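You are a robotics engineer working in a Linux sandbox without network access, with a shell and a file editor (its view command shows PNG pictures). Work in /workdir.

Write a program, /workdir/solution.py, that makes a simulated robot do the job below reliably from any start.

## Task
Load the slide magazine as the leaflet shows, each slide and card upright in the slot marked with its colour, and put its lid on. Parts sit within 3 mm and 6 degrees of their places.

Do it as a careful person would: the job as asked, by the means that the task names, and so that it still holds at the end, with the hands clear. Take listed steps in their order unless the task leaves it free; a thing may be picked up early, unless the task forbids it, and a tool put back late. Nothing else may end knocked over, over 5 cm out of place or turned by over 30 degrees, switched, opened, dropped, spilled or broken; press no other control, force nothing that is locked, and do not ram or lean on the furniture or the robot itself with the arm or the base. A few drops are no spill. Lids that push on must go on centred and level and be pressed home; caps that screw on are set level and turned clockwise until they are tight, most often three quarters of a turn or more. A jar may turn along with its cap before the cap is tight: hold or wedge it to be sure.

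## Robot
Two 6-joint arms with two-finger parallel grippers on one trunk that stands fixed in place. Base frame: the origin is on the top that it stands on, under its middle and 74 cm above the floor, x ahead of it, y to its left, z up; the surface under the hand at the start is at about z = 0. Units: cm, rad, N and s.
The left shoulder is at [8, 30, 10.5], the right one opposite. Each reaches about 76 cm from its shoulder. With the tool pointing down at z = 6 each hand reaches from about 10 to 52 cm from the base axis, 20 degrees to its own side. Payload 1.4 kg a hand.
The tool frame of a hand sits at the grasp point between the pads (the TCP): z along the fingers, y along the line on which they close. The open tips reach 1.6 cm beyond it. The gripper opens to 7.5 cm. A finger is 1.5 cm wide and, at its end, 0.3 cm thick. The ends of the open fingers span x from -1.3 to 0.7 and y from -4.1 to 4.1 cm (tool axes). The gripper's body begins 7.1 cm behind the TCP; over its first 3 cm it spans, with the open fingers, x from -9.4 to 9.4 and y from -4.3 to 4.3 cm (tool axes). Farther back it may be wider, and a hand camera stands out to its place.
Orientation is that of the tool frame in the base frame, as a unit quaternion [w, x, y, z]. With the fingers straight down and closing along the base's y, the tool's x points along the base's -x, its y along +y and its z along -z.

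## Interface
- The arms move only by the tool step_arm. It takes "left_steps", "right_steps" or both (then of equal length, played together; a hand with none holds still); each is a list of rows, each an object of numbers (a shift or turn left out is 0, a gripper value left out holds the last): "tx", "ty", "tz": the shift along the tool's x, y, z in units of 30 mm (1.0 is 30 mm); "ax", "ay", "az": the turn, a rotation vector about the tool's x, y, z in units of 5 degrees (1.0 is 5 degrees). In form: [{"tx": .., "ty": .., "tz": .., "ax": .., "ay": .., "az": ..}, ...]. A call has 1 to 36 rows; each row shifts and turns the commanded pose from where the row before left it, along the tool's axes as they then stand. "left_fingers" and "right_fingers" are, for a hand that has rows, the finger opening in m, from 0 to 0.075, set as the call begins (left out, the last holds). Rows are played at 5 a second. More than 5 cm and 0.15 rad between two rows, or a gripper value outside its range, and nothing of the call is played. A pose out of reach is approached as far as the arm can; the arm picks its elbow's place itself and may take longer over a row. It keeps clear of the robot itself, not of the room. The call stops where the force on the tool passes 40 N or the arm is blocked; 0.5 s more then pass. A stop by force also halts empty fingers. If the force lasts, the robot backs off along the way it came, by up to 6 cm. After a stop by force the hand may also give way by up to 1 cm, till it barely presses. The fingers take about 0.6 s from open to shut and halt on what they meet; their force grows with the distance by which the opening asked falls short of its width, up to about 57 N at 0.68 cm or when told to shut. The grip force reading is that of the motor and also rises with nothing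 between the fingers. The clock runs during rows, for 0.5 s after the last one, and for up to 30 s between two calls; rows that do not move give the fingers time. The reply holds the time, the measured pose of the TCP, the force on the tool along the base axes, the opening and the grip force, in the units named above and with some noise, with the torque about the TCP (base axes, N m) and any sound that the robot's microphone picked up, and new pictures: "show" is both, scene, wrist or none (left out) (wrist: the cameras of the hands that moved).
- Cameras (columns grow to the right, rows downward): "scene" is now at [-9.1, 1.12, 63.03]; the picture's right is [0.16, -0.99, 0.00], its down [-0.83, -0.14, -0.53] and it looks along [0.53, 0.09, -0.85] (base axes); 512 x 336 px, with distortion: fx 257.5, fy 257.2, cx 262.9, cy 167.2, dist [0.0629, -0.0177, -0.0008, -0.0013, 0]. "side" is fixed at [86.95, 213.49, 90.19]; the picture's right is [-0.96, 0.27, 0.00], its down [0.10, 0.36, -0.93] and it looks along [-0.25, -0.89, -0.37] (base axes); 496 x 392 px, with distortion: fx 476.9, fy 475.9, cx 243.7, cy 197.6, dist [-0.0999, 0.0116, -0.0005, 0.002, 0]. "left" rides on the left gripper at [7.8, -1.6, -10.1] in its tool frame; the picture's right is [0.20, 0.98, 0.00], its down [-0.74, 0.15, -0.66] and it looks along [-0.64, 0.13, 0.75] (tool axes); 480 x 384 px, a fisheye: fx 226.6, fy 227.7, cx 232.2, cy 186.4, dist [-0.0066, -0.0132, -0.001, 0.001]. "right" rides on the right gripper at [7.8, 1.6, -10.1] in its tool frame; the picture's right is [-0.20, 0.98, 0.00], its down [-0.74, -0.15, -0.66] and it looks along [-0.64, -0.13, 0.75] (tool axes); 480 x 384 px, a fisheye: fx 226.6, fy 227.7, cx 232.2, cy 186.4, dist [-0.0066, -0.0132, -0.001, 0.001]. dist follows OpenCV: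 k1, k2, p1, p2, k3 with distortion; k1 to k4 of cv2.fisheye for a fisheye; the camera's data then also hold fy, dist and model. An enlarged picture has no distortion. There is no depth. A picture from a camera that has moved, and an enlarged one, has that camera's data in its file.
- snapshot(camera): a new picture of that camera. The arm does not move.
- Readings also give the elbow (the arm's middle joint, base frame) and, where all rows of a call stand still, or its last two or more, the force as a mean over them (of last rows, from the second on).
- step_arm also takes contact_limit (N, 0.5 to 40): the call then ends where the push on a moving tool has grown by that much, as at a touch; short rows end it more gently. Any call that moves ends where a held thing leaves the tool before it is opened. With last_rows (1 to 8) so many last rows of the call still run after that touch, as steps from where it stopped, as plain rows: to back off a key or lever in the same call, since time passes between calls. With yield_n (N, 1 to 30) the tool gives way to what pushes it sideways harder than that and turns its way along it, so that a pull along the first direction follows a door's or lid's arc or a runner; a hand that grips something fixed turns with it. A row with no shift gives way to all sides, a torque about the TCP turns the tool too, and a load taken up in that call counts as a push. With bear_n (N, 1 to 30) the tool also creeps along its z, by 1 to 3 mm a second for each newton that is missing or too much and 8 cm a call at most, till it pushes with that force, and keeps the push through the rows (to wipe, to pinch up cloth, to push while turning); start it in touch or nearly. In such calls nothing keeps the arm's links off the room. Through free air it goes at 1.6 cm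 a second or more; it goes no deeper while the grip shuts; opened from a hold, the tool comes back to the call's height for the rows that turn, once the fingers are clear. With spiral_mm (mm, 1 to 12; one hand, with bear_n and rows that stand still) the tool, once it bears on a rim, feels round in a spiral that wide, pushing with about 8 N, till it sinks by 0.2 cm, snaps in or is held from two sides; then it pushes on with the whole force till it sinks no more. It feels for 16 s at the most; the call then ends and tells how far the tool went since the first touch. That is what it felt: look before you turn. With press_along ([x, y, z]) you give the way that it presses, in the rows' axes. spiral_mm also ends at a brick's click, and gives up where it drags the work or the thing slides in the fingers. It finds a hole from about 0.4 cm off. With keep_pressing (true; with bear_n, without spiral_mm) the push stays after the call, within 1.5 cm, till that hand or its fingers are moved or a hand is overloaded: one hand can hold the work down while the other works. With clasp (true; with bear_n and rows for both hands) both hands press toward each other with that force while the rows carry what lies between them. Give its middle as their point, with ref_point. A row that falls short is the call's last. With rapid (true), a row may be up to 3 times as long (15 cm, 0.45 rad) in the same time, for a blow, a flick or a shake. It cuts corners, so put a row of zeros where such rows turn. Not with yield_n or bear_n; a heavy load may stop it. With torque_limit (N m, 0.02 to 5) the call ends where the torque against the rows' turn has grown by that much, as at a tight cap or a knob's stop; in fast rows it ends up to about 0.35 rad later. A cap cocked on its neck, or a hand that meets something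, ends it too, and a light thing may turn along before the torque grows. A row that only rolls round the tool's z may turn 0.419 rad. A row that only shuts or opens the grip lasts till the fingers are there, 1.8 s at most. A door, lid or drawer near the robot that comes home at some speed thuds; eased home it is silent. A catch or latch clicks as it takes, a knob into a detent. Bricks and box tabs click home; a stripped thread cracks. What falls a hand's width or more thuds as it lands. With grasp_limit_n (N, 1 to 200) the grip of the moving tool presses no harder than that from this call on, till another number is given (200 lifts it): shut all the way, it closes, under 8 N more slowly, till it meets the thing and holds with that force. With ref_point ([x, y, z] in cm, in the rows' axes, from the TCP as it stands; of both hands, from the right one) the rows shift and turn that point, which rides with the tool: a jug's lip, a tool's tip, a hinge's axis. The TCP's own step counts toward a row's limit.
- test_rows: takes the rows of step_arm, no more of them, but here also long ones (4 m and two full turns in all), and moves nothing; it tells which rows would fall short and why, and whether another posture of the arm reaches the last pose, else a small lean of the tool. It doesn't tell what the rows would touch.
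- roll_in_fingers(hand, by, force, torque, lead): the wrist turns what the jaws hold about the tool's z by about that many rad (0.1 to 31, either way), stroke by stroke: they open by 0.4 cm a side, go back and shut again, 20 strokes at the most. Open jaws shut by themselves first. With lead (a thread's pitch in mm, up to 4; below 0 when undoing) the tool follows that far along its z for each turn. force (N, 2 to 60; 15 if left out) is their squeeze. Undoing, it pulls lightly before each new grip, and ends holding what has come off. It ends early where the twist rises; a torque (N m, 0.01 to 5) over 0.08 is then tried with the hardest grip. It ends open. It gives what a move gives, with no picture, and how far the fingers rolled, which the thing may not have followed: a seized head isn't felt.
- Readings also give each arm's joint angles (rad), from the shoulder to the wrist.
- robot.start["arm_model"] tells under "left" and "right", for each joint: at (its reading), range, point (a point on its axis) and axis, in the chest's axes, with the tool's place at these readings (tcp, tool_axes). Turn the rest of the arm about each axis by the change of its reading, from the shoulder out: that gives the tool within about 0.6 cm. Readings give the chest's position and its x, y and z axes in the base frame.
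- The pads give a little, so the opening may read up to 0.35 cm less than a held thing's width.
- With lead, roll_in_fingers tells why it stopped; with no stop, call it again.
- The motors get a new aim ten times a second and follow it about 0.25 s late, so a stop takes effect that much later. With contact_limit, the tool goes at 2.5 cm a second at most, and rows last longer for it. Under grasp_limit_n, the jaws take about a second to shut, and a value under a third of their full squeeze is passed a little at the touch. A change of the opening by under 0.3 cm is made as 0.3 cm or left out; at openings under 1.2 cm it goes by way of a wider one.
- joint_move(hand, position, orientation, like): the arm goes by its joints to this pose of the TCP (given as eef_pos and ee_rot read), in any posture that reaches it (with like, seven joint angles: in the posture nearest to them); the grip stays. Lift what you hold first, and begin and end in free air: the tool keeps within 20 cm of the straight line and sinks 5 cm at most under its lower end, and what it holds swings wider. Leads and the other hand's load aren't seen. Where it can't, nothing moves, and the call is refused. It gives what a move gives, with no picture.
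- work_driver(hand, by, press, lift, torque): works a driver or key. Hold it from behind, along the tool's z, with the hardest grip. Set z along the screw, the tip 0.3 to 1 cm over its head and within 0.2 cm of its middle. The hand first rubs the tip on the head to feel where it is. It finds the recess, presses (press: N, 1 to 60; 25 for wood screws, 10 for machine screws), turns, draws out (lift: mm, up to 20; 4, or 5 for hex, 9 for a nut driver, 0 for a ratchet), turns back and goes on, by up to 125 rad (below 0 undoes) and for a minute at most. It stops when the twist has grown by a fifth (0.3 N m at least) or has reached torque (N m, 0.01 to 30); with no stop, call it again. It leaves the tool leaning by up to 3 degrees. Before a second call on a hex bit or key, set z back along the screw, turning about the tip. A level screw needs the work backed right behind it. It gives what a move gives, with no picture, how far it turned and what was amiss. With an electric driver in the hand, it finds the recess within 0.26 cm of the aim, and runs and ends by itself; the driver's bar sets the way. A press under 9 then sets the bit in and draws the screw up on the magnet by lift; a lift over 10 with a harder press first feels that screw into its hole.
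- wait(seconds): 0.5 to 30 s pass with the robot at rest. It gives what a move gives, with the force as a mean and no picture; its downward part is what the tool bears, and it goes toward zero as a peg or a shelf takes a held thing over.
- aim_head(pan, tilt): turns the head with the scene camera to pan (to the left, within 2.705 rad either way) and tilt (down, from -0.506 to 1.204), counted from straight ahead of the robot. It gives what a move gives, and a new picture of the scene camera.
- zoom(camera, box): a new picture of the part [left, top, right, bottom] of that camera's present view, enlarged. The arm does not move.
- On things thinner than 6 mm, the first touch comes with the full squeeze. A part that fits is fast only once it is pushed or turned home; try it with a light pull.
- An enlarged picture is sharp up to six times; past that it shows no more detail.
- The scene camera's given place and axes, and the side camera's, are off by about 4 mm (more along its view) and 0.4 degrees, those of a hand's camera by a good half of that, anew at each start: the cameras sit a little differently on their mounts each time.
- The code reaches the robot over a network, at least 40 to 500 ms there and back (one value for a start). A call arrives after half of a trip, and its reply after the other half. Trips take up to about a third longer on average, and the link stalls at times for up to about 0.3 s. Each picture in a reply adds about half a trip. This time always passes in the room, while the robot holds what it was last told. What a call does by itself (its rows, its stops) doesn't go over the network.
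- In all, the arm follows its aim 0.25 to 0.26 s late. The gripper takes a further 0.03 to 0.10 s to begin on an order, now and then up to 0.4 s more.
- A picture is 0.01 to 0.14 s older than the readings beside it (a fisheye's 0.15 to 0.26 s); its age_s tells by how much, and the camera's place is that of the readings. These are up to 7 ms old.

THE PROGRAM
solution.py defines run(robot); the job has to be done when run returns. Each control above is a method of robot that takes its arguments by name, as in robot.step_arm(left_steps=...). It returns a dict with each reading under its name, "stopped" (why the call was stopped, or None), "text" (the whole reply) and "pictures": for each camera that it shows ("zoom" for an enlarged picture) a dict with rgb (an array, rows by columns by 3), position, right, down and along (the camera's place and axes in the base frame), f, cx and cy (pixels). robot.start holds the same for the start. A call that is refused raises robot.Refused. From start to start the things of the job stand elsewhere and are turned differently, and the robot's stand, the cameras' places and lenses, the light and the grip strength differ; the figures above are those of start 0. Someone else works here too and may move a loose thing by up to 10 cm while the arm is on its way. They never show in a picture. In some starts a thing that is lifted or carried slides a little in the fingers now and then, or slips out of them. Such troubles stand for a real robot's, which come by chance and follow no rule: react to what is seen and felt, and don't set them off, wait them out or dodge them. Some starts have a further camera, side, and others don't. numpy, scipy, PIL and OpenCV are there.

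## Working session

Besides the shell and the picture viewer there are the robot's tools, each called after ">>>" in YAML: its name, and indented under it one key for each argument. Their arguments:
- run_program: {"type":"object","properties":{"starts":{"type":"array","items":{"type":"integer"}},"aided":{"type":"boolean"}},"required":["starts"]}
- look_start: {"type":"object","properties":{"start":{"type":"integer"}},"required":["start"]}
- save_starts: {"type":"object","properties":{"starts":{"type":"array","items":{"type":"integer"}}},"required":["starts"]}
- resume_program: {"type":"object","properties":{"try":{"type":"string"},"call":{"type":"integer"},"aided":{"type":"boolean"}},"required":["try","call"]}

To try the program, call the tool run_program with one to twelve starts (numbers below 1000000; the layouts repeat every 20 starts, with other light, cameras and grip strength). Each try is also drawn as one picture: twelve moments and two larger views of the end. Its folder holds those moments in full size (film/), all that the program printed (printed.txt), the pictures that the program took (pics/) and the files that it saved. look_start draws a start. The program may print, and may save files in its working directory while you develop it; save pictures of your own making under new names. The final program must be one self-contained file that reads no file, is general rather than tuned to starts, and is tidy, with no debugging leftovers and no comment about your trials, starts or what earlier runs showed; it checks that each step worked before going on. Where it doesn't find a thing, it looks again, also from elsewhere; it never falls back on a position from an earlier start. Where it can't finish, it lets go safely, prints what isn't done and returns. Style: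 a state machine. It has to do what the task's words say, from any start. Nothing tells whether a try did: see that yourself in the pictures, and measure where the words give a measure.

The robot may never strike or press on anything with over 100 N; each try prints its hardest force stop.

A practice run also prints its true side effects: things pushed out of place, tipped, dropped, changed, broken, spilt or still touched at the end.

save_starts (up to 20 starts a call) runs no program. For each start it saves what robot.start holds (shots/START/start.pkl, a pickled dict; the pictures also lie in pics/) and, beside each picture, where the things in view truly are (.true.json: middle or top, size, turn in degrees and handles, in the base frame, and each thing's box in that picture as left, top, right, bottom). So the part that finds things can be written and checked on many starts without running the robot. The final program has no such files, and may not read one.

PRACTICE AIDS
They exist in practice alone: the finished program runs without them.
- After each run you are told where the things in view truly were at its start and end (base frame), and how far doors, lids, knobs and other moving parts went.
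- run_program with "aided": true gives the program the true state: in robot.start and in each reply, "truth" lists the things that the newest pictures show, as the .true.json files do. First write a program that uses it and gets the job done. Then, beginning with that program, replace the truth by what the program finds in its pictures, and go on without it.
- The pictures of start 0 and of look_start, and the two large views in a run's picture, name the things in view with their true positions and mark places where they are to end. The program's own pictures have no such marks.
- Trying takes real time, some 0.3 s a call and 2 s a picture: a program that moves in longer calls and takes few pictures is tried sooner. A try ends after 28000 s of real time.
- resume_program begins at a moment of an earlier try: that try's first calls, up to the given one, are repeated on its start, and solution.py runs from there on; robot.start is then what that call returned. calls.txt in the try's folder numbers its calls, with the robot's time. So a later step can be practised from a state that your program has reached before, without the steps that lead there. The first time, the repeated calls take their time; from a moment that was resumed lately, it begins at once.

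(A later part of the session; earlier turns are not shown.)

```bash
cd /workdir/dev; cat p3_fit.py p4_kit.py
```

```text
# ---------------------------------------------------------------- fitting a shape to a picture

class Shape:
    """What a thing looks like: short pieces of its edges, spots of known colour, and its solid boxes."""

    def __init__(self, boxes=(), ground=None):
        self.edges, self.spots, self.boxes, self.ground = np.zeros((0, 13)), np.zeros((0, 9)), list(boxes), ground

    def line(self, a, b, weight=1.0, piece=0.7, across=(0, 0, 0), step=(0, 0, 0)):
        """An edge; step is the change of colour when it is crossed along across, where that is known."""
        a, b = np.array(a, float), np.array(b, float)
        n = max(1, round(np.linalg.norm(b - a) / piece))
        rows = [np.r_[a + (b - a) * (i + 0.5) / n, (b - a) * 0.4 / n, across, step, weight] for i in range(n)]
        self.edges = np.vstack([self.edges, rows])

    def outline(self, box, weight=1.0, piece=0.7, axes=(0, 1, 2)):
        corners = box.corners()
        for axis in axes:
            bit = 4 >> axis
            for i in range(8):
                if not i & bit:
                    self.line(corners[i], corners[i | bit], weight, piece)

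    def sticker(self, x0, x1, y0, y1, z, step):
        """The rim of a flat coloured patch that faces up."""
        for a, b, across in (((x0, y0), (x1, y0), (0, 1)), ((x0, y1), (x1, y1), (0, -1)),
                             ((x0, y0), (x0, y1), (1, 0)), ((x1, y0), (x1, y1), (-1, 0))):
            self.line((*a, z), (*b, z), min(1.0, 2 * np.linalg.norm(step)), 0.75, (*across, 0), step)

    def paint(self, points, colour, facing=(0, 0, 0)):
        self.spots = np.vstack([self.spots, np.c_[points, np.tile(np.r_[colour, facing], (len(points), 1))]])

    @staticmethod
    def agreement(got, spots):
        """For each row of colours, how well its pattern agrees with that of the spots, up to 1."""
        if len(spots) < 6:
            return np.zeros(len(got))
        want = hue_space(spots[:, 3:6])
        want, got = want - want.mean(0), got - got.mean(1, keepdims=True)
        return (got * want).sum((1, 2)) / np.sqrt(((got ** 2).sum((1, 2)) + 1e-3) * (want ** 2).sum() + 1e-9)

    def corners(self):
        return np.vstack([box.corners() for box in self.boxes])

    def filling(self):
        """Small balls (x, y, z, radius) over the first box."""
        box = self.boxes[0]
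        points = grid(*[np.linspace(-h, h, 1 + int(np.ceil(h))) if h > 0.5 else [0] for h in box.half])
        return np.c_[apply(box.T, points), np.full(len(points), 0.2)]

    def add(self, other, T):
        """Takes in the edges and boxes of another shape."""
        edges = other.edges.copy()
        edges[:, :3] = apply(T, edges[:, :3])
        edges[:, 3:6], edges[:, 6:9] = edges[:, 3:6] @ T[:3, :3].T, edges[:, 6:9] @ T[:3, :3].T
        self.edges = np.vstack([self.edges, edges])
        self.boxes += [box.at(T) for box in other.boxes]


class PlainShape(Shape):
    """A shape of one colour."""

    @staticmethod
    def agreement(got, spots):
        """For each row of colours, how nearly each face has an even shade of the spots' colour, up to 1."""
        total = np.zeros(len(got))
        for facing in np.unique(spots[:, 6:], axis=0):
            face, want = got[:, (spots[:, 6:] == facing).all(1)], hue_space(spots[0, 3:6])
            middle = np.median(face, axis=1, keepdims=True)
            size = np.linalg.norm(middle, axis=2) + 1e-3
            uneven = ((face - middle) ** 2).sum(2) / (0.2 * size + 0.04) ** 2
            unlike = (np.linalg.norm(np.cross(middle, want), axis=2) / size / np.linalg.norm(want) / 0.6) ** 2
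            total += (1 / (1 + uneven) / (1 + unlike)).sum(1)
        return (total + 1.5) / (len(spots) + 3)


class Match:
    """A shape's pose T in the camera's frame, with the share of its edges that were seen there."""

    def __init__(self, T, score=0.0, colour=0.0, merit=-1.0, information=None, pull=None):
        self.T, self.score, self.colour, self.merit = T, score, colour, merit
        self.information, self.pull = information, pull


class Fitter:
    """Finds a shape in a picture, near the pose T (camera's frame); other boxes, in that frame, hide parts of it."""

    def __init__(self, picture, shape, T, hiding=()):
        self.picture, self.shape, self.T, self.hiding = picture, shape, T, list(hiding)
        self.edges = shape.edges if shape.ground is None else self.shaded()

    def shaded(self):
        """The edges, each with the step between the colours of the boxes, or the ground, on its two sides."""
        e, R, boxes = self.shape.edges.copy(), self.T[:3, :3], self.shape.boxes
        X = apply(self.T, e[:, :3])
        across = np.cross(X, e[:, 3:6] @ R.T)
        across /= np.linalg.norm(across, axis=1, keepdims=True) + 1e-9
        colours = np.array([box.colour for box in boxes] + [self.shape.ground])
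        before, after = (colours[np.argmin([box.at(self.T).depth(X + side * across) for box in boxes]
                                           + [np.full(len(X), 9.0)], axis=0)] for side in (-0.06, 0.06))
        size = np.linalg.norm(after - before, axis=1)
        e[:, 6:9], e[:, 9:12] = across @ R, (after - before) * (size[:, None] > 0.35)
        e[:, 12] *= np.where(size > 0, 1.5, 0.4)
        return e

    def visible(self, T, points):
        X = apply(T, points)
        boxes = [box.at(T).grown(-0.02) for box in self.shape.boxes] + self.hiding
        return (X[:, 2] > 1) & self.picture.inside(self.picture.pixels(X), 3) & seen(X, boxes)

    def moves(self, T, points):
        """Pixels of the points, and how they move with a small twist of the shape."""
        uv = self.picture.pixels(apply(T, points))
        steps = np.eye(6) * 1e-3
        return uv, np.stack([self.picture.pixels(apply(T @ twist(s), points)) - uv for s in steps], -1) * 1e3

    def pieces(self, T):
        """The edges in view, their pixel spans and their pixel normals."""
        e = self.edges
        e = e[self.visible(T, np.vstack([e[:, :3] + e[:, 3:6], e[:, :3] - e[:, 3:6]])).reshape(2, -1).all(0)]
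        uv = self.picture.pixels(apply(T, e[:, :3]))
        span = self.picture.pixels(apply(T, e[:, :3] + e[:, 3:6])) - uv
        length = np.linalg.norm(span, axis=1, keepdims=True)
        normal = span[:, ::-1] * [1, -1] / np.maximum(length, 1e-6)
        across = self.picture.pixels(apply(T, e[:, :3] + 0.01 * e[:, 6:9])) - uv
        normal *= np.where((across * normal).sum(1, keepdims=True) < 0, -1, 1)
        X, along = apply(T, e[:, :3]), e[:, 3:6] @ T[:3, :3].T
        facing = np.linalg.norm(np.cross(X, along), axis=1) / np.linalg.norm(X, axis=1) / np.linalg.norm(along, axis=1)
        e[:, 12] *= np.minimum(1, 1.5 * facing)
        keep = length[:, 0] > 0.2
        return e[keep], span[keep], normal[keep]

    @staticmethod
    def strength(change, step):
        """How much a change of colour over a pixel is like the edge's own, from 0 to 1."""
        size = np.linalg.norm(step, axis=-1)
        g = np.where(size > 0, np.maximum((change * step).sum(-1), 0) / (size + 1e-9), np.linalg.norm(change, axis=-1))
        return g ** 2 / (g ** 2 + (0.028 + 0.025 * size) ** 2), g

    def landings(self, T, twists, points):
        """The pixels of the points for each twist of the shape."""
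        X = points @ np.swapaxes(T[:3, :3] @ turn(twists[:, 3:]), 1, 2) + apply(T, twists[:, :3])[:, None]
        return self.picture.pixels(X)

    def likeness(self, T, twists, spots, blur):
        """For each twist of the shape, how well the spots' colours agree with the picture."""
        at = self.landings(T, twists, spots[:, :3])
        return self.shape.agreement(hue_space(self.picture.sample(at, 1.0 if spots[:, 6:].any() else blur)), spots)

    def spots(self, T):
        """The spots in view, but for those on faces that are seen edge on."""
        spots = self.shape.spots[self.visible(T, self.shape.spots[:, :3])]
        back = inv(T)[:3, 3] - spots[:, :3]
        return spots[(back * spots[:, 6:]).sum(1) >= 0.07 * np.linalg.norm(back, axis=1) * spots[:, 6:].any(1)]

    def search(self, spread, keep, tries):
        """The best few poses within the spread (a covariance of twists), looked for from coarse to fine."""
        random = np.random.default_rng(0)
        values, axes = np.linalg.eigh(spread)
        root = axes * np.sqrt(np.maximum(values, 0))
        (e, _, normal), spots = self.pieces(self.T), self.spots(self.T)
        if len(e) < 6:
            return []

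        def merit(units, blur):
            at = self.landings(self.T, units @ root.T, e[:, :3])
            change = self.picture.sample(at + normal * blur, blur) - self.picture.sample(at - normal * blur, blur)
            return (self.strength(change * 0.3, e[:, 9:12])[0] @ e[:, 12] / e[:, 12].sum()
                    + self.likeness(self.T, units @ root.T, spots, blur) - 0.004 * (units ** 2).sum(1))

        J = self.moves(self.T, e[:, :3])[1].reshape(-1, 6) @ root
        gains, ways = np.linalg.eigh(J.T @ J / len(e))
        gains, blurs = np.sqrt(np.maximum(gains, 1e-9)), [1.0, 1.0, 1.5]
        while np.maximum(1, 3 * gains / blurs[-1]).prod() > tries:
            blurs.append(1.5 * blurs[-1])
        units = random.normal(size=(tries, 6)) * 1.4
        scores, found = np.concatenate([merit(part, blurs[-1]) for part in np.array_split(units, 8)]), []
        for _ in range(3 * keep):
            best = units[np.argmax(scores)]
            scores[np.linalg.norm((units - best) @ ways * gains, axis=1) < 3 * blurs[-1]] = -9
            for blur in [blurs[-1]] + blurs[::-1]:
                near = best + random.normal(size=(90, 6)) * np.minimum(1.2 * blur / gains, 0.5) @ ways.T
                near[0] = best
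                values = merit(near, blur)
                best = near[np.argmax(values)]
            found.append((values.max(), self.T @ twist(root @ best)))
        return [T for _, T in sorted(found, key=lambda pair: -pair[0])[:keep]]

    def offsets(self, T, window):
        """For each edge in view: the offset (px) to the likeliest edge of the picture, its strength and its lever."""
        e, span, normal = self.pieces(T)
        uv, J = self.moves(T, e[:, :3])
        d = np.arange(-2.5 * window - 1.5, 2.5 * window + 1.6, 0.5)
        at = (uv[:, None, None] + d[:, None, None] * normal[:, None, None]
              + np.linspace(-1, 1, 7)[:, None] * span[:, None, None])
        profile = self.picture.sample(at).mean(2)
        power, g = self.strength((profile[:, 2:] - profile[:, :-2]) * self.picture.softness, e[:, None, 9:12])
        d = d[2:-2]
        low, mid, high = g[:, :-2], g[:, 1:-1], g[:, 2:]
        merit = np.where((mid >= low) & (mid > high), power[:, 1:-1] * np.exp(-0.5 * (d / window) ** 2), 0)
        rows, best = np.arange(len(e)), merit.argmax(1)
        fine = 0.25 * (high - low)[rows, best] / np.maximum((2 * mid - low - high)[rows, best], 1e-6)
        power = np.where(merit[rows, best] > 0, power[rows, best + 1], 0)
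        return d[best] + np.clip(fine, -0.25, 0.25), power, e[:, 12], np.einsum("ni,nij->nj", normal, J)

    def refine(self, T, spread, windows=(4, 3, 2, 1.5, 1.2, 1, 1)):
        """Draws the edges onto those of the picture, from T on."""
        prior = np.linalg.inv(spread + np.eye(6) * 1e-9)
        for window in windows:
            if len(self.pieces(T)[0]) < 6:
                return Match(T)
            d, power, weight, J = self.offsets(T, window)
            away = untwist(inv(self.T) @ T)
            step = np.zeros(6)
            for _ in range(4):
                w = weight * power / (1 + ((d - J @ step) / (0.6 * window)) ** 2) ** 2
                information = J.T @ (J * w[:, None])
                step = np.linalg.solve(information + prior, J.T @ (w * d) - prior @ away)
            T = T @ twist(step)
        d -= J @ step
        score = weight @ (power * np.exp(-0.5 * (d / self.picture.softness) ** 2)) / weight.sum()
        colour = self.likeness(T, np.zeros((1, 6)), self.spots(T), 0.7)[0]
        shown = min(1.0, weight.sum() / max(self.pieces(self.T)[0][:, 12].sum(), 1))
        return Match(T, score, colour, (score + colour) * (0.7 + 0.3 * shown), information, J.T @ (w * d))

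    def find(self, spread, keep=3, tries=2400):
        matches = [self.refine(T, spread) for T in [self.T] + self.search(spread, keep, tries)]
        return max(matches, key=lambda m: m.merit)


def sweep(picture, eye, shape, vacant, keep, margin):
    """The likeliest few vacant places of a shape on the table, by its colours and those of the bare top round it."""
    (x, y, z), t = np.abs(shape.boxes[0].corners()).max(0) + [margin, margin, 0], np.linspace(-1, 1, 7)
    spots = shape.spots[::1 + len(shape.spots) // 90, :6]
    if margin:
        ring = np.vstack([grid(x * t, [-y, y], [z / 2]), grid([-x, x], y * t, [z / 2])])
        spots = np.vstack([spots, np.c_[ring, np.tile(TOP, (len(ring), 1))]])
    xs, ys, pad = np.arange(-35.0, 121), np.arange(-100.0, 101), 30
    levels = {z: hue_space(picture.sample(picture.pixels(apply(inv(eye), grid(xs, ys, [z]))), 1.0))
              .reshape(len(xs), len(ys), 3) for z in set(spots[:, 2])}
    want = hue_space(spots[:, 3:]).astype(np.float32)
    want -= want.mean(0)
    yaws, scores = np.arange(48) * np.pi / 24, []
    for yaw in yaws:
        cells = apply(flat(pad, pad, yaw), spots[:, :3]).round().astype(int)
        got = np.stack([levels[z][i:i - 2 * pad, j:j - 2 * pad] for (i, j, _), z in zip(cells, spots[:, 2])])
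        got -= got.mean(0)
        scores.append(np.einsum("nxyc,nc->xy", got, want) / (np.einsum("nxyc,nxyc->xy", got, got) + (want ** 2).sum()))
    xs, ys = xs[pad:-pad], ys[pad:-pad]
    scores = np.ravel(np.reshape(scores, (len(yaws), -1)) * vacant(grid(xs, ys, [2.0])))
    places, found = grid(yaws, xs, ys), []
    for _ in range(keep):
        yaw, x, y = places[scores.argmax()]
        found.append(flat(x, y, yaw))
        scores[(np.hypot(*(places[:, 1:] - (x, y)).T) < 8) & (np.abs(wrap(places[:, 0] - yaw, np.pi)) < 0.6)] = -1
    return found


def hue_space(rgb):
    """Colours in terms that count hue for more than brightness."""
    return rgb @ np.array([[0.35, 1.0, 0.6], [0.35, -1.0, 0.6], [0.35, 0.0, -1.2]], np.float32)


def spread_of(cm, degrees):
    """A covariance of twists from the standard deviations along and about the axes."""
    return np.diag(np.r_[np.broadcast_to(cm, 3), np.radians(np.broadcast_to(degrees, 3))] ** 2)


def carried(spread, T):
    """The spread of twists in one frame, as twists of the frame that lies at T in it."""
    R, (x, y, z) = T[:3, :3], T[:3, 3]
    A = np.block([[R.T, R.T @ np.array([[0, z, -y], [-z, 0, x], [y, -x, 0]])], [np.zeros((3, 3)), R.T]])
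    return A @ spread @ A.T

# ---------------------------------------------------------------- the kit

ORDER = ("brown", "grey", "pink", "green", "purple", "orange", "card",
         "black", "teal", "red", "white", "blue", "yellow", "card")
PALETTE = {name: np.array(rgb) / 255 for name, rgb in {
    "brown": (112, 62, 42), "grey": (140, 140, 140), "pink": (232, 125, 165), "green": (50, 135, 50),
    "purple": (110, 55, 145), "orange": (245, 120, 35), "card": (228, 195, 125), "black": (52, 52, 50),
    "teal": (40, 170, 155), "red": (205, 45, 42), "white": (235, 232, 222), "blue": (50, 75, 175),
    "yellow": (240, 205, 35)}.items()}
PLATE, WALL, LABEL = np.array([0.76, 0.74, 0.69]), np.array([0.62, 0.59, 0.5]), np.array([0.82, 0.2, 0.19])
WOOD, TOP, TINT = np.array([0.42, 0.22, 0.13]), np.array([0.85, 0.78, 0.42]), np.array([0.62, 0.65, 0.52])
PAPER, BLACK = np.array([0.88, 0.85, 0.75]), np.array([0.13, 0.13, 0.13])

DECK, FLOOR, LEDGE, RIM = 1.62, 1.6, 2.6, 3.81
SLIDE = np.array([2.5, 0.15, 2.5])
GROOVES = ((-3.3, 0.8), (3.3, 2.0))
SEATS = [shift(x, y, z + SLIDE[2]) for (y, z), xs in zip(GROOVES, ((-12, -4, 4, 12), (-8, 0, 8))) for x in xs]
LID_SEAT = shift(0, 0.8, LEDGE)


def slot(k):
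    """Where the middle of a slide is, in the magazine's frame, when it stands in slot k."""
    return shift(0, 5.99 - 0.8 * k, FLOOR + SLIDE[2])


def magazine_shape():
    """x runs along the slots, y from the label to the far end."""
    s = Shape([Box.spanning((-5.4, -8.25, 0), (5.4, 8.25, DECK)), Box.spanning((-3.38, -5.62, 0), (3.38, 7.18, LEDGE)),
               Box.spanning((-2.95, -5.19, 0), (2.95, 6.77, 3.42)),
               *[Box.spanning((x - 0.03, -5.0, 0), (x + 0.03, 6.6, RIM)) for x in (-2.75, 2.75)],
               *[Box.spanning((-2.75, y - 0.03, 0), (2.75, y + 0.03, RIM)) for y in (-5.0, 6.6)]])
    s.sticker(-2.99, 2.99, -7.91, -6.0, DECK, LABEL - PLATE)
    s.paint(grid(np.linspace(-2.7, 2.7, 7), [-7.7, -6.25], [DECK]), LABEL)
    s.paint(grid([-4.8, -3.8, 3.8, 4.8], [-7.5, -6.5, -5.5, 7.0, 7.7], [DECK]), PLATE)
    s.paint(grid([-2.4, 0, 2.4], np.linspace(-4, 6, 5), [3.6]), WALL)
    for side in (-1, 1):
        for k, name in enumerate(ORDER):
            y = slot(k)[1, 3]
            s.sticker(*sorted((side * 3.57, side * 5.08)), y - 0.35, y + 0.35, DECK, PALETTE[name] - PLATE)
            s.paint(grid(side * np.array([3.95, 4.4, 4.85]), [y], [DECK]), PALETTE[name])
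            if k:
                crest = (side * 2.03, y + 0.4, 3.75)
                s.line(crest, (side * 2.6, *crest[1:]), 0.4)
                for flank in (y + 0.18, y + 0.62):
                    s.line((crest[0], flank, 3.42), (side * 2.6, flank, 3.42), 0.3)
                    s.line((crest[0], flank, 3.42), crest, 0.3)
        for x, z in ((3.38, LEDGE), (2.94, 3.65), (2.75, RIM)):
            s.line((side * x, -5, z), (side * x, 6.6, z), 0.5)
    for y in (-5.62, 7.18):
        s.line((-3.2, y, LEDGE), (3.2, y, LEDGE), 0.3)
    return s


def rack_shape():
    """x runs along the two grooves; the one at +y is a step higher."""
    s = Shape([Box.spanning((-15, -4.5, 0), (15, 4.5, 0.8), WOOD), Box.spanning((-15, 2.13, 0.8), (15, 4.5, 2.0), WOOD),
               *[Box.spanning((-15, y + side * 0.21, z), (15, y + side * 0.96, z + 1.2), WOOD)
                 for y, z in GROOVES for side in (-1, 1)]], TOP)
    for box in s.boxes:
        s.outline(box, 0.7, 1.5, axes=[0])
        s.outline(box, 1.0, 0.8, axes=[1, 2])
    along = np.linspace(-14, 14, 15)
    for y, z in ((-3.9, 2.0), (-1.2, 0.8), (1.0, 0.8), (2.7, 3.2), (3.9, 3.2)):
        s.paint(grid(along, [y], [z]), WOOD)
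    s.paint(grid(along, [-5.6, 5.6], [0]), TOP)
    s.paint(grid([-16.5, 16.5], [-3, 0, 3], [0]), TOP)
    return s


def slide_shape(name):
    """x runs along the top edge and y through the faces."""
    colour = PALETTE.get(name, WOOD + 0.1)
    tab = [Box.spanning((-1.25, -0.15, 2.5), (1.25, 0.15, 3.4), colour)] * (name == "card")
    s = PlainShape([Box(np.eye(4), SLIDE, colour)] + tab)
    for box in s.boxes:
        trimmed = box.grown(-0.012)
        s.outline(trimmed, 0.5, 0.6, axes=[0, 2])
        s.outline(trimmed, 2.0, axes=[1])
    window = Box(shift(0, 0, 1.05), (2.05, 0, 0.7)) if tab else Box(np.eye(4), (1.765, 0, 1.21))
    along = np.linspace(-2.35, 2.35, 20)
    s.paint(grid(along, [0], [2.5]), colour, UP)
    for side in (-1, 1):
        s.paint(grid([2.5 * side], [0], along), colour, (side, 0, 0))
        for frame in (grid(along[::2], [0.15 * side], [-2, 2.1]), grid([-2.22, 2.22], [0.15 * side], along[3:-3:2])):
            s.paint(frame, colour, (0, side, 0))
        s.outline(window.at(shift(0, 0.15 * side)), 0.15, axes=[0])
        s.outline(window.at(shift(0, 0.15 * side)), 0.3, axes=[2])
    return s


def loaded(rack, slides):
    """The shape of a rack with slides in it; each is a name and a pose."""
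    s = Shape(rack.boxes, TOP)
    s.edges, s.spots = rack.edges, rack.spots
    for name, T in slides:
        s.add(slide_shape(name), T)
        if name in PALETTE:
            frame = np.vstack([grid([-2.1, 2.1], [-0.15, 0.15], [0, 1, 2]), grid([-1, 0, 1], [-0.15, 0.15], [2]),
                               grid([-2.5, 2.5], [0], [0, 1, 2]), grid([-2, -1.5, 1.5, 2], [0], [2.5])])
            s.paint(apply(T, frame), 0.85 * PALETTE[name])
    return s


def lid_shape():
    """A hood with a bar on top."""
    s = Shape([Box.spanning((-3.3, -6.35, 0), (3.3, 6.35, 5.6)), Box.spanning((-0.6, -2.48, 5.6), (0.6, 2.48, 7.18))])
    for box in s.boxes:
        s.outline(box)
    s.paint(grid([-2.6, 2.6], np.linspace(-5.5, 5.5, 6), [5.6]), TINT)
    s.paint(grid([-1, 1], [-5.5, -4.5, 4.5, 5.5], [5.6]), TINT)
    s.paint(grid([0], np.linspace(-1.9, 1.9, 8), [7.18]), BLACK)
    return s


def leaflet_shape():
    """The board leans back along y from its foot on the x axis; a plate and a prop stand behind it."""
    board, wide, high = pose(turn([1.05, 0, 0]), (0, 0, 0.2)), 19.5, 30.4
    s = Shape([Box(board @ shift(0, high / 2, -1.55), (wide, high / 2, 1.5)),
               Box.spanning((-wide, 4, 0), (wide, 19, 6)), Box.spanning((-wide, 10, 0), (wide, 19, 16))])
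    s.outline(Box(board @ shift(0, high / 2), (wide, high / 2, 0)), 0.5, 2.0, axes=[0, 1])
    drawings = np.vstack([grid([-0.74, -0.23, 0.26, 0.75], [0.44, 0.73], [0]), grid([-0.12, 0.6], [0.15], [0])])
    blanks = np.vstack([grid([-0.45, 0.05, 0.53], [0.52, 0.8], [0]), grid([-0.45, 0.3, 0.85], [0.08, 0.2], [0]),
                        grid([0.3, 0.6, 0.9], [0.95], [0])])
    for places, colour in ((drawings, PAPER * 0.6), (blanks, PAPER)):
        for aside in (-0.7, 0.7):
            s.paint(apply(board, places * [wide, high, 0] + [aside, 0, 0]), colour)
    s.paint(grid(np.linspace(-wide, wide, 9), [-2.0], [0]), TOP)
    s.paint(grid([-wide - 2.5, wide + 2.5], [0, 2, 4], [0]), TOP)
    return s


def fingers_shape(opening):
    """The fingers' outline as the hand's camera sees it when they are wide open, in the tool frame."""
    s, darker = Shape(), np.full(3, -0.2)
    for side in (-1, 1):
        heel, toe, nail, waist, root, back = [(x, side * (opening / 2 + y), z) for x, y, z in (
            (-0.57, 0, 1.44), (0.73, 0, 1.44), (0.73, 0.26, 1.44),
            (0.75, 0.72, -1.26), (0.95, 1.43, -3.5), (-4.49, 0, -4))]
        s.line(toe, heel, 1, 0.4, (0, 0, -1), darker)
        s.line(heel, back, 1, 0.5, (1, 0, 0), darker)
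        s.line(toe, nail, 2, 0.4, (0, 0, -1), darker)
        s.line(nail, waist, 1, 0.4, (0, -side, 0), darker)
        s.line(waist, root, 1, 0.5, (0, -side, 0), darker)
    return s


def colour_misfits(picture, T, hiding):
    """How unlike the colour of each slot a slide's top edge and its face are, as far as they are in view."""
    aside = inv(T)[1, 3] / np.linalg.norm(T[:3, 3])
    edge, y = grid([-2.2, -1.9, -1.6, 1.6, 1.9, 2.2], [0], [2.5]), 0.15 * np.sign(aside)
    face = np.vstack([grid(np.linspace(-2.2, 2.2, 9), [y], [2.1]), grid([-2.2, 2.2], [y], [-0.5, 0.3, 1.1])])
    light, misfits = np.linspace(-1, 0.4, 15)[:, None], []
    for points, usual, tint in [(edge, 0, 0)] + [(face, -0.3, np.array([-0.15, 0, 0.45]))] * int(abs(aside) > 0.15):
        X = apply(T, points)
        got = picture.sample(picture.pixels(X), 0.5)[seen(X, hiding) & picture.inside(picture.pixels(X))]
        gains = np.exp(light + np.minimum(light, 0) * tint) * picture.cast()
        want = np.minimum(gains[:, None] * [PALETTE[name] for name in ORDER], 1)
        misfit = np.linalg.norm(hue_space(got[:, None, None] - want), axis=-1) + 0.3 * np.abs(light - usual)
        if len(got) > 2:
            misfits.append(np.median(misfit.min(1), axis=0))
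    return misfits


def sort_by_colour(misfits):
    """Which of the slides goes in each slot, and by how much the next best choice falls behind."""
    costs = np.array([np.mean(rows, axis=0) if rows else np.zeros(len(ORDER)) for rows in misfits]).T
    slots, order = linear_sum_assignment(costs)
    totals = []
    for name, i in zip(ORDER, order):
        barred = costs.copy()
        barred[np.array(ORDER) == name, i] = 9
        totals.append(barred[linear_sum_assignment(barred)].sum())
    return order, min(totals) - costs[slots, order].sum()
```

```bash
cd /workdir/dev; cat p5_belief.py p6_arm.py
```

```text
# ---------------------------------------------------------------- what is known

FIT_NOISE = spread_of(0.025, 0.2)


class Belief:
    """One Kalman filter for the errors of the arms, the cameras and the things' poses."""

    def __init__(self):
        self.mean, self.cov, self.rows = np.zeros(0), np.zeros((0, 0)), {}

    def __getitem__(self, key):
        return self.mean[self.rows[key]]

    def renew(self, key, spread, keep=0.0):
        """Forgets all but a share of what is known under this key."""
        if key not in self.rows:
            self.rows[key] = np.arange(len(spread)) + len(self.mean)
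            self.mean, self.cov = np.pad(self.mean, (0, len(spread))), np.pad(self.cov, (0, len(spread)))
        rows = self.rows[key]
        self.mean[rows] *= keep
        self.cov[rows] *= keep
        self.cov[:, rows] *= keep
        self.loosen(key, (1 - keep ** 2) * spread)

    def loosen(self, key, spread):
        self.cov[np.ix_(self.rows[key], self.rows[key])] += spread

    def expect(self, keys, predict):
        """A predicted pose, how it turns on each error, and its spread."""
        T, H = predict(), np.zeros((6, len(self.mean)))
        for row in np.concatenate([self.rows[key] for key in keys]):
            self.mean[row] += 1e-4
            H[:, row] = untwist(inv(T) @ predict()) / 1e-4
            self.mean[row] -= 1e-4
        return T, H, H @ self.cov @ H.T + FIT_NOISE

    def learn(self, keys, predict, match):
        soften, before = np.linalg.inv(np.eye(6) + match.information @ FIT_NOISE), self.mean
        information, pull = soften @ match.information, soften @ match.pull
        for _ in range(3):
            T, H, _ = self.expect(keys, predict)
            away = untwist(inv(match.T) @ T) + H @ (before - self.mean)
            gain = self.cov @ H.T @ np.linalg.inv(np.eye(6) + information @ H @ self.cov @ H.T)
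            self.mean = before + gain @ (pull - information @ away)
        self.cov -= gain @ information @ H @ self.cov
        self.cov = (self.cov + self.cov.T) / 2


class Thing:
    """A thing on the table or in a hand; its pose is kept in the frame of its holder."""

    def __init__(self, belief, name, shape, T, spread, holder=None):
        self.belief, self.name, self.shape = belief, name, shape
        self.put(T, spread, holder)

    def put(self, T, spread, holder=None):
        self.base, self.holder = T, holder
        self.belief.renew(self, spread)

    @property
    def local(self):
        return self.base @ twist(self.belief[self])

    @property
    def T(self):
        return self.holder.T @ self.local if self.holder else self.local

    @property
    def keys(self):
        return [self] + (self.holder.keys if self.holder else [])

    def boxes(self):
        T = self.T
        return [box.at(T) for box in self.shape.boxes]

# ---------------------------------------------------------------- an arm

FRICTION_LAG = np.array([[-6, -16, -19, -13, -11, -9], [6, 14, 12, 11, 13, 10]]) / 1000
STICK_SLIP = np.array([2.0, 3.0, 3.5, 2.5, 2.5, 2.5]) / 1000
STIFFNESS = np.array([80, 85, 82, 15, 10, 10.0])
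SWING, SHOULDER = np.eye(6)[:2]
ROW_UNITS = np.r_[[3.0] * 3, [np.radians(5)] * 3]
ARM_ERRORS = np.diag(np.r_[[0.025, 0.025, 0.025, 0.04, 0.03, 0.03], [0.3] * 3, [0.008] * 3, [3e-4, 3e-4, 1e-3],
                           [0.001, 0.001]] ** 2)
WOBBLE = np.diag(np.array([0.0015, 0.0012, 0.0012, 0.002, 0.002, 0.002]) ** 2)


class Trouble(Exception):
    """A step didn't work."""


class Arm:
    """Moves one arm along joint paths, making up for its friction and for the errors of its readings."""

    def __init__(self, robot, hand, belief):
        self.robot, self.hand, self.belief = robot, hand, belief
        self.chain, self.wide = Chain(robot.start, hand), Picture(robot.start["pictures"][hand])
        self.keys = [(hand, "errors"), (hand, "wobble"), (hand, "fingers")]
        for key, spread in zip(self.keys, (ARM_ERRORS, WOBBLE, spread_of(0.25, 0.3))):
            belief.renew(key, spread)
        self.lag, self.way, self.held = FRICTION_LAG.copy(), np.zeros(6), None
        self.take(robot.start)
        self.aim, self.in_step, self.tuned = self.read, False, False

    @property
    def doubt(self):
        """About how far off its camera may be, in cm and in degrees."""
        return 0.5 if self.tuned else 2.5

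    def find_fingers(self):
        """Learns from a picture at rest how the camera sits on the hand."""
        self.take(self.robot.wait(seconds=1))
        self.wide = Picture(self.robot.snapshot(camera=self.hand)["pictures"][self.hand])
        self.chain.camera = inv(self.chain.forward(self.read)) @ self.wide.T
        sight = self.keys, lambda: inv(self.lens)
        T, _, spread = self.belief.expect(*sight)
        match = Fitter(self.wide, fingers_shape(self.opening), T).find(spread)
        if match.score > 0.5:
            self.belief.learn(*sight, match)

    def take(self, reply):
        self.reply, self.opening = reply, reply[self.hand + "_opening"]
        q = np.array(reply[self.hand + "_joint angles"])[JOINTS]
        off = reply[self.hand + "_eef_pos"] - self.chain.forward(q)[:3, 3]
        self.read = q + np.linalg.pinv(self.chain.jacobian(q)[:3], 0.05) @ off

    def offsets(self, q):
        """True less read joint angles: fixed errors, sag under the arm's weight, and play in the gears."""
        errors = self.belief[self.keys[0]]
        *joints, (tcp, _) = self.chain.frames(q)
        out = np.zeros(np.shape(q)) + errors[:6] + self.belief[self.keys[1]]
        for j, (p, _) in enumerate(joints):
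            out[..., j + 1] += errors[12 + j] * (np.linalg.norm((tcp - p)[..., :2], axis=-1) - (30, 30, 8)[j])
        out[..., [0, 4]] += (errors[15:] - [0.0025, 0.0014]) * self.way[[0, 4]]
        return out

    @property
    def mount(self):
        """The true tool frame, in the one that the chain gives."""
        return self.chain.camera @ twist(self.belief[self.keys[0]][6:12]) @ inv(self.lens)

    @property
    def lens(self):
        """The camera in the true tool frame."""
        return twist(self.belief[self.keys[2]]) @ self.chain.camera

    @property
    def q(self):
        return self.read + self.offsets(self.read)

    @property
    def T(self):
        return self.chain.forward(self.q) @ self.mount

    @property
    def eye(self):
        return self.T @ self.lens

    def solve(self, T):
        """True joint angles for these poses of the tool, and their room to the limits."""
        q, room = self.chain.inverse(T @ inv(self.mount))
        return q, np.where(room > -0.3, self.room(q), room)

    def room(self, q):
        return self.chain.room(q - self.offsets(q))

    def raised(self, T, least, most):
        """The pose T raised by most, or by as much as the arm can reach."""
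        heights = np.arange(max(most, least + 0.1), least, -0.5)
        room = self.solve(np.array([shift(0, 0, height) @ T for height in heights]))[1]
        return shift(0, 0, heights[room > 0.07].max(initial=least)) @ T

    def line(self, *poses, step=0.5):
        """The joint path along straight lines from where the tool is through these poses."""
        out = [self.T]
        for T in poses:
            A, (cm, rad) = out[-1], apart(out[-1], T)
            out += [between(A, T, s) for s in np.linspace(0, 1, 2 + int(max(cm, 25 * rad) / step))[1:]]
        return self.solve(np.array(out))[0]

    def sync(self):
        """Sets the commanded pose, which a stop leaves unknown, to where the arm is."""
        self.aim = np.clip(self.read, self.chain.limits[:, 0] + 0.03, self.chain.limits[:, 1] - 0.03)
        T = self.chain.forward(self.aim)
        quaternion = np.roll(Rotation.from_matrix(T[:3, :3]).as_quat(), 1)
        self.take(self.robot.joint_move(hand=self.hand, position=T[:3, 3].tolist(), orientation=quaternion.tolist()))
        self.belief.renew(self.keys[1], WOBBLE)
        self.in_step = True

    def rows(self, path, speed):
        """Commanded joint angles, row by row, along a path of true ones."""
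        path = np.where(np.ptp(path, axis=0) > 1e-6, path - self.offsets(path), self.read)
        poses = self.chain.forward(path)
        steps = np.array([apart(A, B) for A, B in zip(poses, poses[1:])]) * [1, 27]
        along = np.r_[0, np.cumsum(np.maximum(steps.max(1), 25 * np.abs(np.diff(path, axis=0)).max(1)) + 1e-9)]
        count = int(np.ceil(along[-1] / speed))
        if count > 2:
            paces = np.minimum(1, (np.minimum(np.arange(count + 2), np.arange(count + 2)[::-1]) + 1) / 2.6)
        else:
            paces = np.ones(count)
        at = np.cumsum(paces) / paces.sum() * along[-1]
        wanted = np.stack([np.interp(at, along, path[:, j]) for j in range(6)], 1)
        lag, last, aims = self.aim - self.read, self.read, []
        lag = np.where(np.abs(wanted - last).max(0) < 0.001, np.clip(lag, *0.5 * self.lag), lag)
        for q in wanted:
            change = np.where(np.abs(q - last) < 0.001, 0, q - last)
            lag = np.where(change > 0, np.maximum(lag, self.lag[1]), lag)
            lag = np.where(change < 0, np.minimum(lag, self.lag[0]), lag)
            lag = np.where(np.abs(q - self.read) > 0.012, np.clip(lag, *self.lag), lag)
            self.way, last = np.clip(self.way + change / 0.003, -1, 1), last + change
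            aims.append(last + lag)
        return aims + aims[-1:] * 2

    def play(self, wanted, **options):
        """Sends the rows that take the commanded pose through these joint angles."""
        aims = [self.aim]
        for aim in np.clip(wanted, self.chain.limits[:, 0] + 0.005, self.chain.limits[:, 1] - 0.005):
            cm, rad = apart(self.chain.forward(aims[-1]), self.chain.forward(aim))
            aims += list(np.linspace(aims[-1], aim, 2 + int(max(cm / 4.2, rad / 0.13)))[1:])
        aims = aims[1:]
        for first in range(0, len(aims), 36):
            poses = self.chain.forward(np.array([self.aim, *aims[first:first + 36]]))
            rows = [dict(zip(("tx", "ty", "tz", "ax", "ay", "az"), (untwist(inv(A) @ B) / ROW_UNITS).tolist()))
                    for A, B in zip(poses, poses[1:])]
            self.take(self.robot.step_arm(**{self.hand + "_steps": rows}, **options))
            self.aim = aims[first:first + 36][-1]
            if self.reply["stopped"]:
                self.aim, self.in_step = self.read, False
                raise Trouble(f"the {self.hand} arm was stopped: {self.reply['stopped']}")

    def follow(self, path, speed=3.0, opening=None, **options):
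        """Follows a path of true joint angles at speed cm a row."""
        before = self.read
        if opening is not None:
            options[self.hand + "_fingers"] = opening / 100
        self.play(self.rows(path, speed), **options)
        if np.abs(self.aim - self.read).max() > 0.1:
            self.in_step = False
            raise Trouble(f"the {self.hand} arm is held up")
        moved = self.read - before
        self.belief.renew(self.keys[1], WOBBLE, keep=0.97 * np.exp(-np.abs(moved).max() / 0.4))
        for side, sign in enumerate((-1, 1)):
            surprise = np.clip(self.aim - self.read - self.lag[side], -0.004, 0.004)
            self.lag[side] += 0.3 * surprise * (sign * moved > 0.02) * (self.way == sign)

    def go(self, *poses, speed=1.0, **options):
        self.follow(self.line(*poses), speed, **options)

    def nudge(self, T, point, speed=0.5, **options):
        """Moves toward the pose T with as few joints as will do, for each one that breaks loose adds an error."""
        q = self.q
        J = self.chain.jacobian(q)
        J[:3] += np.cross(J[3:].T, apply(self.T, point) - self.chain.forward(q)[:3, 3]).T
        J /= np.array([0.08, 0.08, 0.2, 0.02, 0.02, 0.025])[:, None]
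        want, choices = J @ (self.solve(T)[0] - q), []
        for used in grid(*[[0, 1]] * 6)[1:]:
            change = np.linalg.lstsq(J * used, want, rcond=None)[0]
            cost = ((J @ change - want) ** 2).sum() + ((J * used * STICK_SLIP) ** 2).sum()
            choices.append((cost + 9 * (self.chain.room(self.read + change) < 0.02), change))
        self.follow(np.linspace(q, q + min(choices, key=lambda o: o[0])[1], 4), speed, **options)

    def lever(self, q, point):
        """How far a point of the tool is from the shoulder, seen from above."""
        return np.hypot(*(apply(self.chain.forward(q) @ self.mount, point) - self.chain.frames(q)[0][0])[:2])

    def dip(self, point, down):
        """Lowers a point of the tool by the shoulder alone: friction holds the other joints, so it keeps its course."""
        self.follow(np.linspace(self.q, self.q + SHOULDER * down / self.lever(self.q, point), 4), 0.3)

    def stalled(self):
        """Whether the shoulder trails its command by more than friction makes it."""
        return self.aim[1] - self.read[1] > 0.033

    def push(self, force):
        """Bears down with the fingertips, by commanding each joint as far on as it gives under that force."""
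        J, tool = self.chain.jacobian(self.read), self.chain.forward(self.read)[:3, 2]
        give = -force * (J[:3] + np.cross(J[3:].T, TIP * tool).T)[2] / 100 / STIFFNESS
        self.play([*np.linspace(self.aim, self.read + give, 4)[1:], self.read + give])
        self.belief.renew(self.keys[1], 4 * WOBBLE)

    def miss(self, T, point):
        """How far the tool is from the pose T, in cm at a point of it; height and tilt count for less."""
        away = turn_of(self.T[:3, :3] @ T[:3, :3].T)
        return np.linalg.norm(np.r_[(apply(self.T, point) - apply(T, point)) * [1, 1, 0.35], 2.5 * away])

    def settle(self, T, point, within, tries=5):
        for _ in range(tries):
            if self.miss(T, point) > within:
                self.nudge(T, point)

    def grip(self, opening, rows=3, **options):
        self.play([self.aim] * rows, **{self.hand + "_fingers": opening / 100}, **options)

    def let_go(self, opening):
        self.held = None
        self.grip(min(opening, 7.5))

    def faces(self, T):
        """Whether the place T lies well within the view of the hand's camera."""
        x, y, z = (inv(self.eye) @ T)[:3, 3]
        return np.hypot(x / 1.4, y) < z

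    def picture(self, points=None):
        """A picture of the hand's camera: enlarged to show these points, or else the whole view."""
        if points is None:
            picture = Picture(self.robot.snapshot(camera=self.hand)["pictures"][self.hand])
        else:
            box = self.wide.frame(apply(inv(self.eye), points))
            picture = Picture(self.robot.zoom(camera=self.hand, box=box)["pictures"]["zoom"])
        read = self.chain.inverse(picture.T @ inv(self.chain.camera))[0]
        if np.abs(read - self.read).max() < 0.05:
            self.read = read
        return picture

    def boxes(self):
        """What of the hand may hide things from its camera."""
        T, gap = self.T, self.opening / 2
        boxes = [Box.spanning((x, side * gap * (gap > 0.3), z), (0.75, side * (gap + thick), -7)) for side in (-1, 1)
                 for x, thick, z in ((-0.6, 0.3, 1.5), (-1.4, 0.5, 0.3), (-2.6, 0.8, -1.3), (-4.5, 1.5, -3.2))]
        return [box.at(T) for box in boxes + [Box.spanning((-9.4, -4.3, -11), (1.4, 4.3, -6.6))]]

    def balls(self, q, opening=None):
        """Centres and radii of the balls that fill the arm: with what it holds, or else at the given opening."""
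        hand = self.chain.hand_balls(self.opening if opening is None else opening)
        if self.held and opening is None:
            filling = self.held.shape.filling()
            hand = np.vstack([hand, np.c_[apply(self.held.local, filling[:, :3]), filling[:, 3]]])
        return self.chain.balls(q, np.c_[apply(self.mount, hand[:, :3]), hand[:, 3]])


class Head:
    """The scene camera."""

    keys, doubt = ["head"], 0.4

    def __init__(self, robot, belief):
        self.robot, self.belief = robot, belief
        self.wide = Picture(robot.start["pictures"]["scene"])
        belief.renew("head", spread_of([0.4, 0.4, 0.7], 0.4))

    @property
    def eye(self):
        return self.wide.T @ twist(self.belief["head"])

    def aim(self, pan, tilt):
        reply = self.robot.aim_head(pan=float(np.clip(pan, -2.6, 2.6)), tilt=float(np.clip(tilt, 0, 1.2)))
        self.wide = Picture(reply["pictures"]["scene"])
        self.belief.loosen("head", spread_of(0.02, 0.05))

    def faces(self, T):
        """It can turn to any place below it."""
        return T[2, 3] < self.eye[2, 3]

    def picture(self, points=None):
        """The whole view as the head turned, or one enlarged to show these points; it turns to them if it has to."""
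        if points is None:
            return self.wide
        if not self.wide.inside(self.wide.project(points), 8).all():
            x, y, z = points.mean(0) - self.eye[:3, 3]
            self.aim(np.arctan2(y, x), np.arctan2(-z, np.hypot(x, y)))
        box = self.wide.frame(apply(inv(self.eye), points))
        return Picture(self.robot.zoom(camera="scene", box=box)["pictures"]["zoom"])
```

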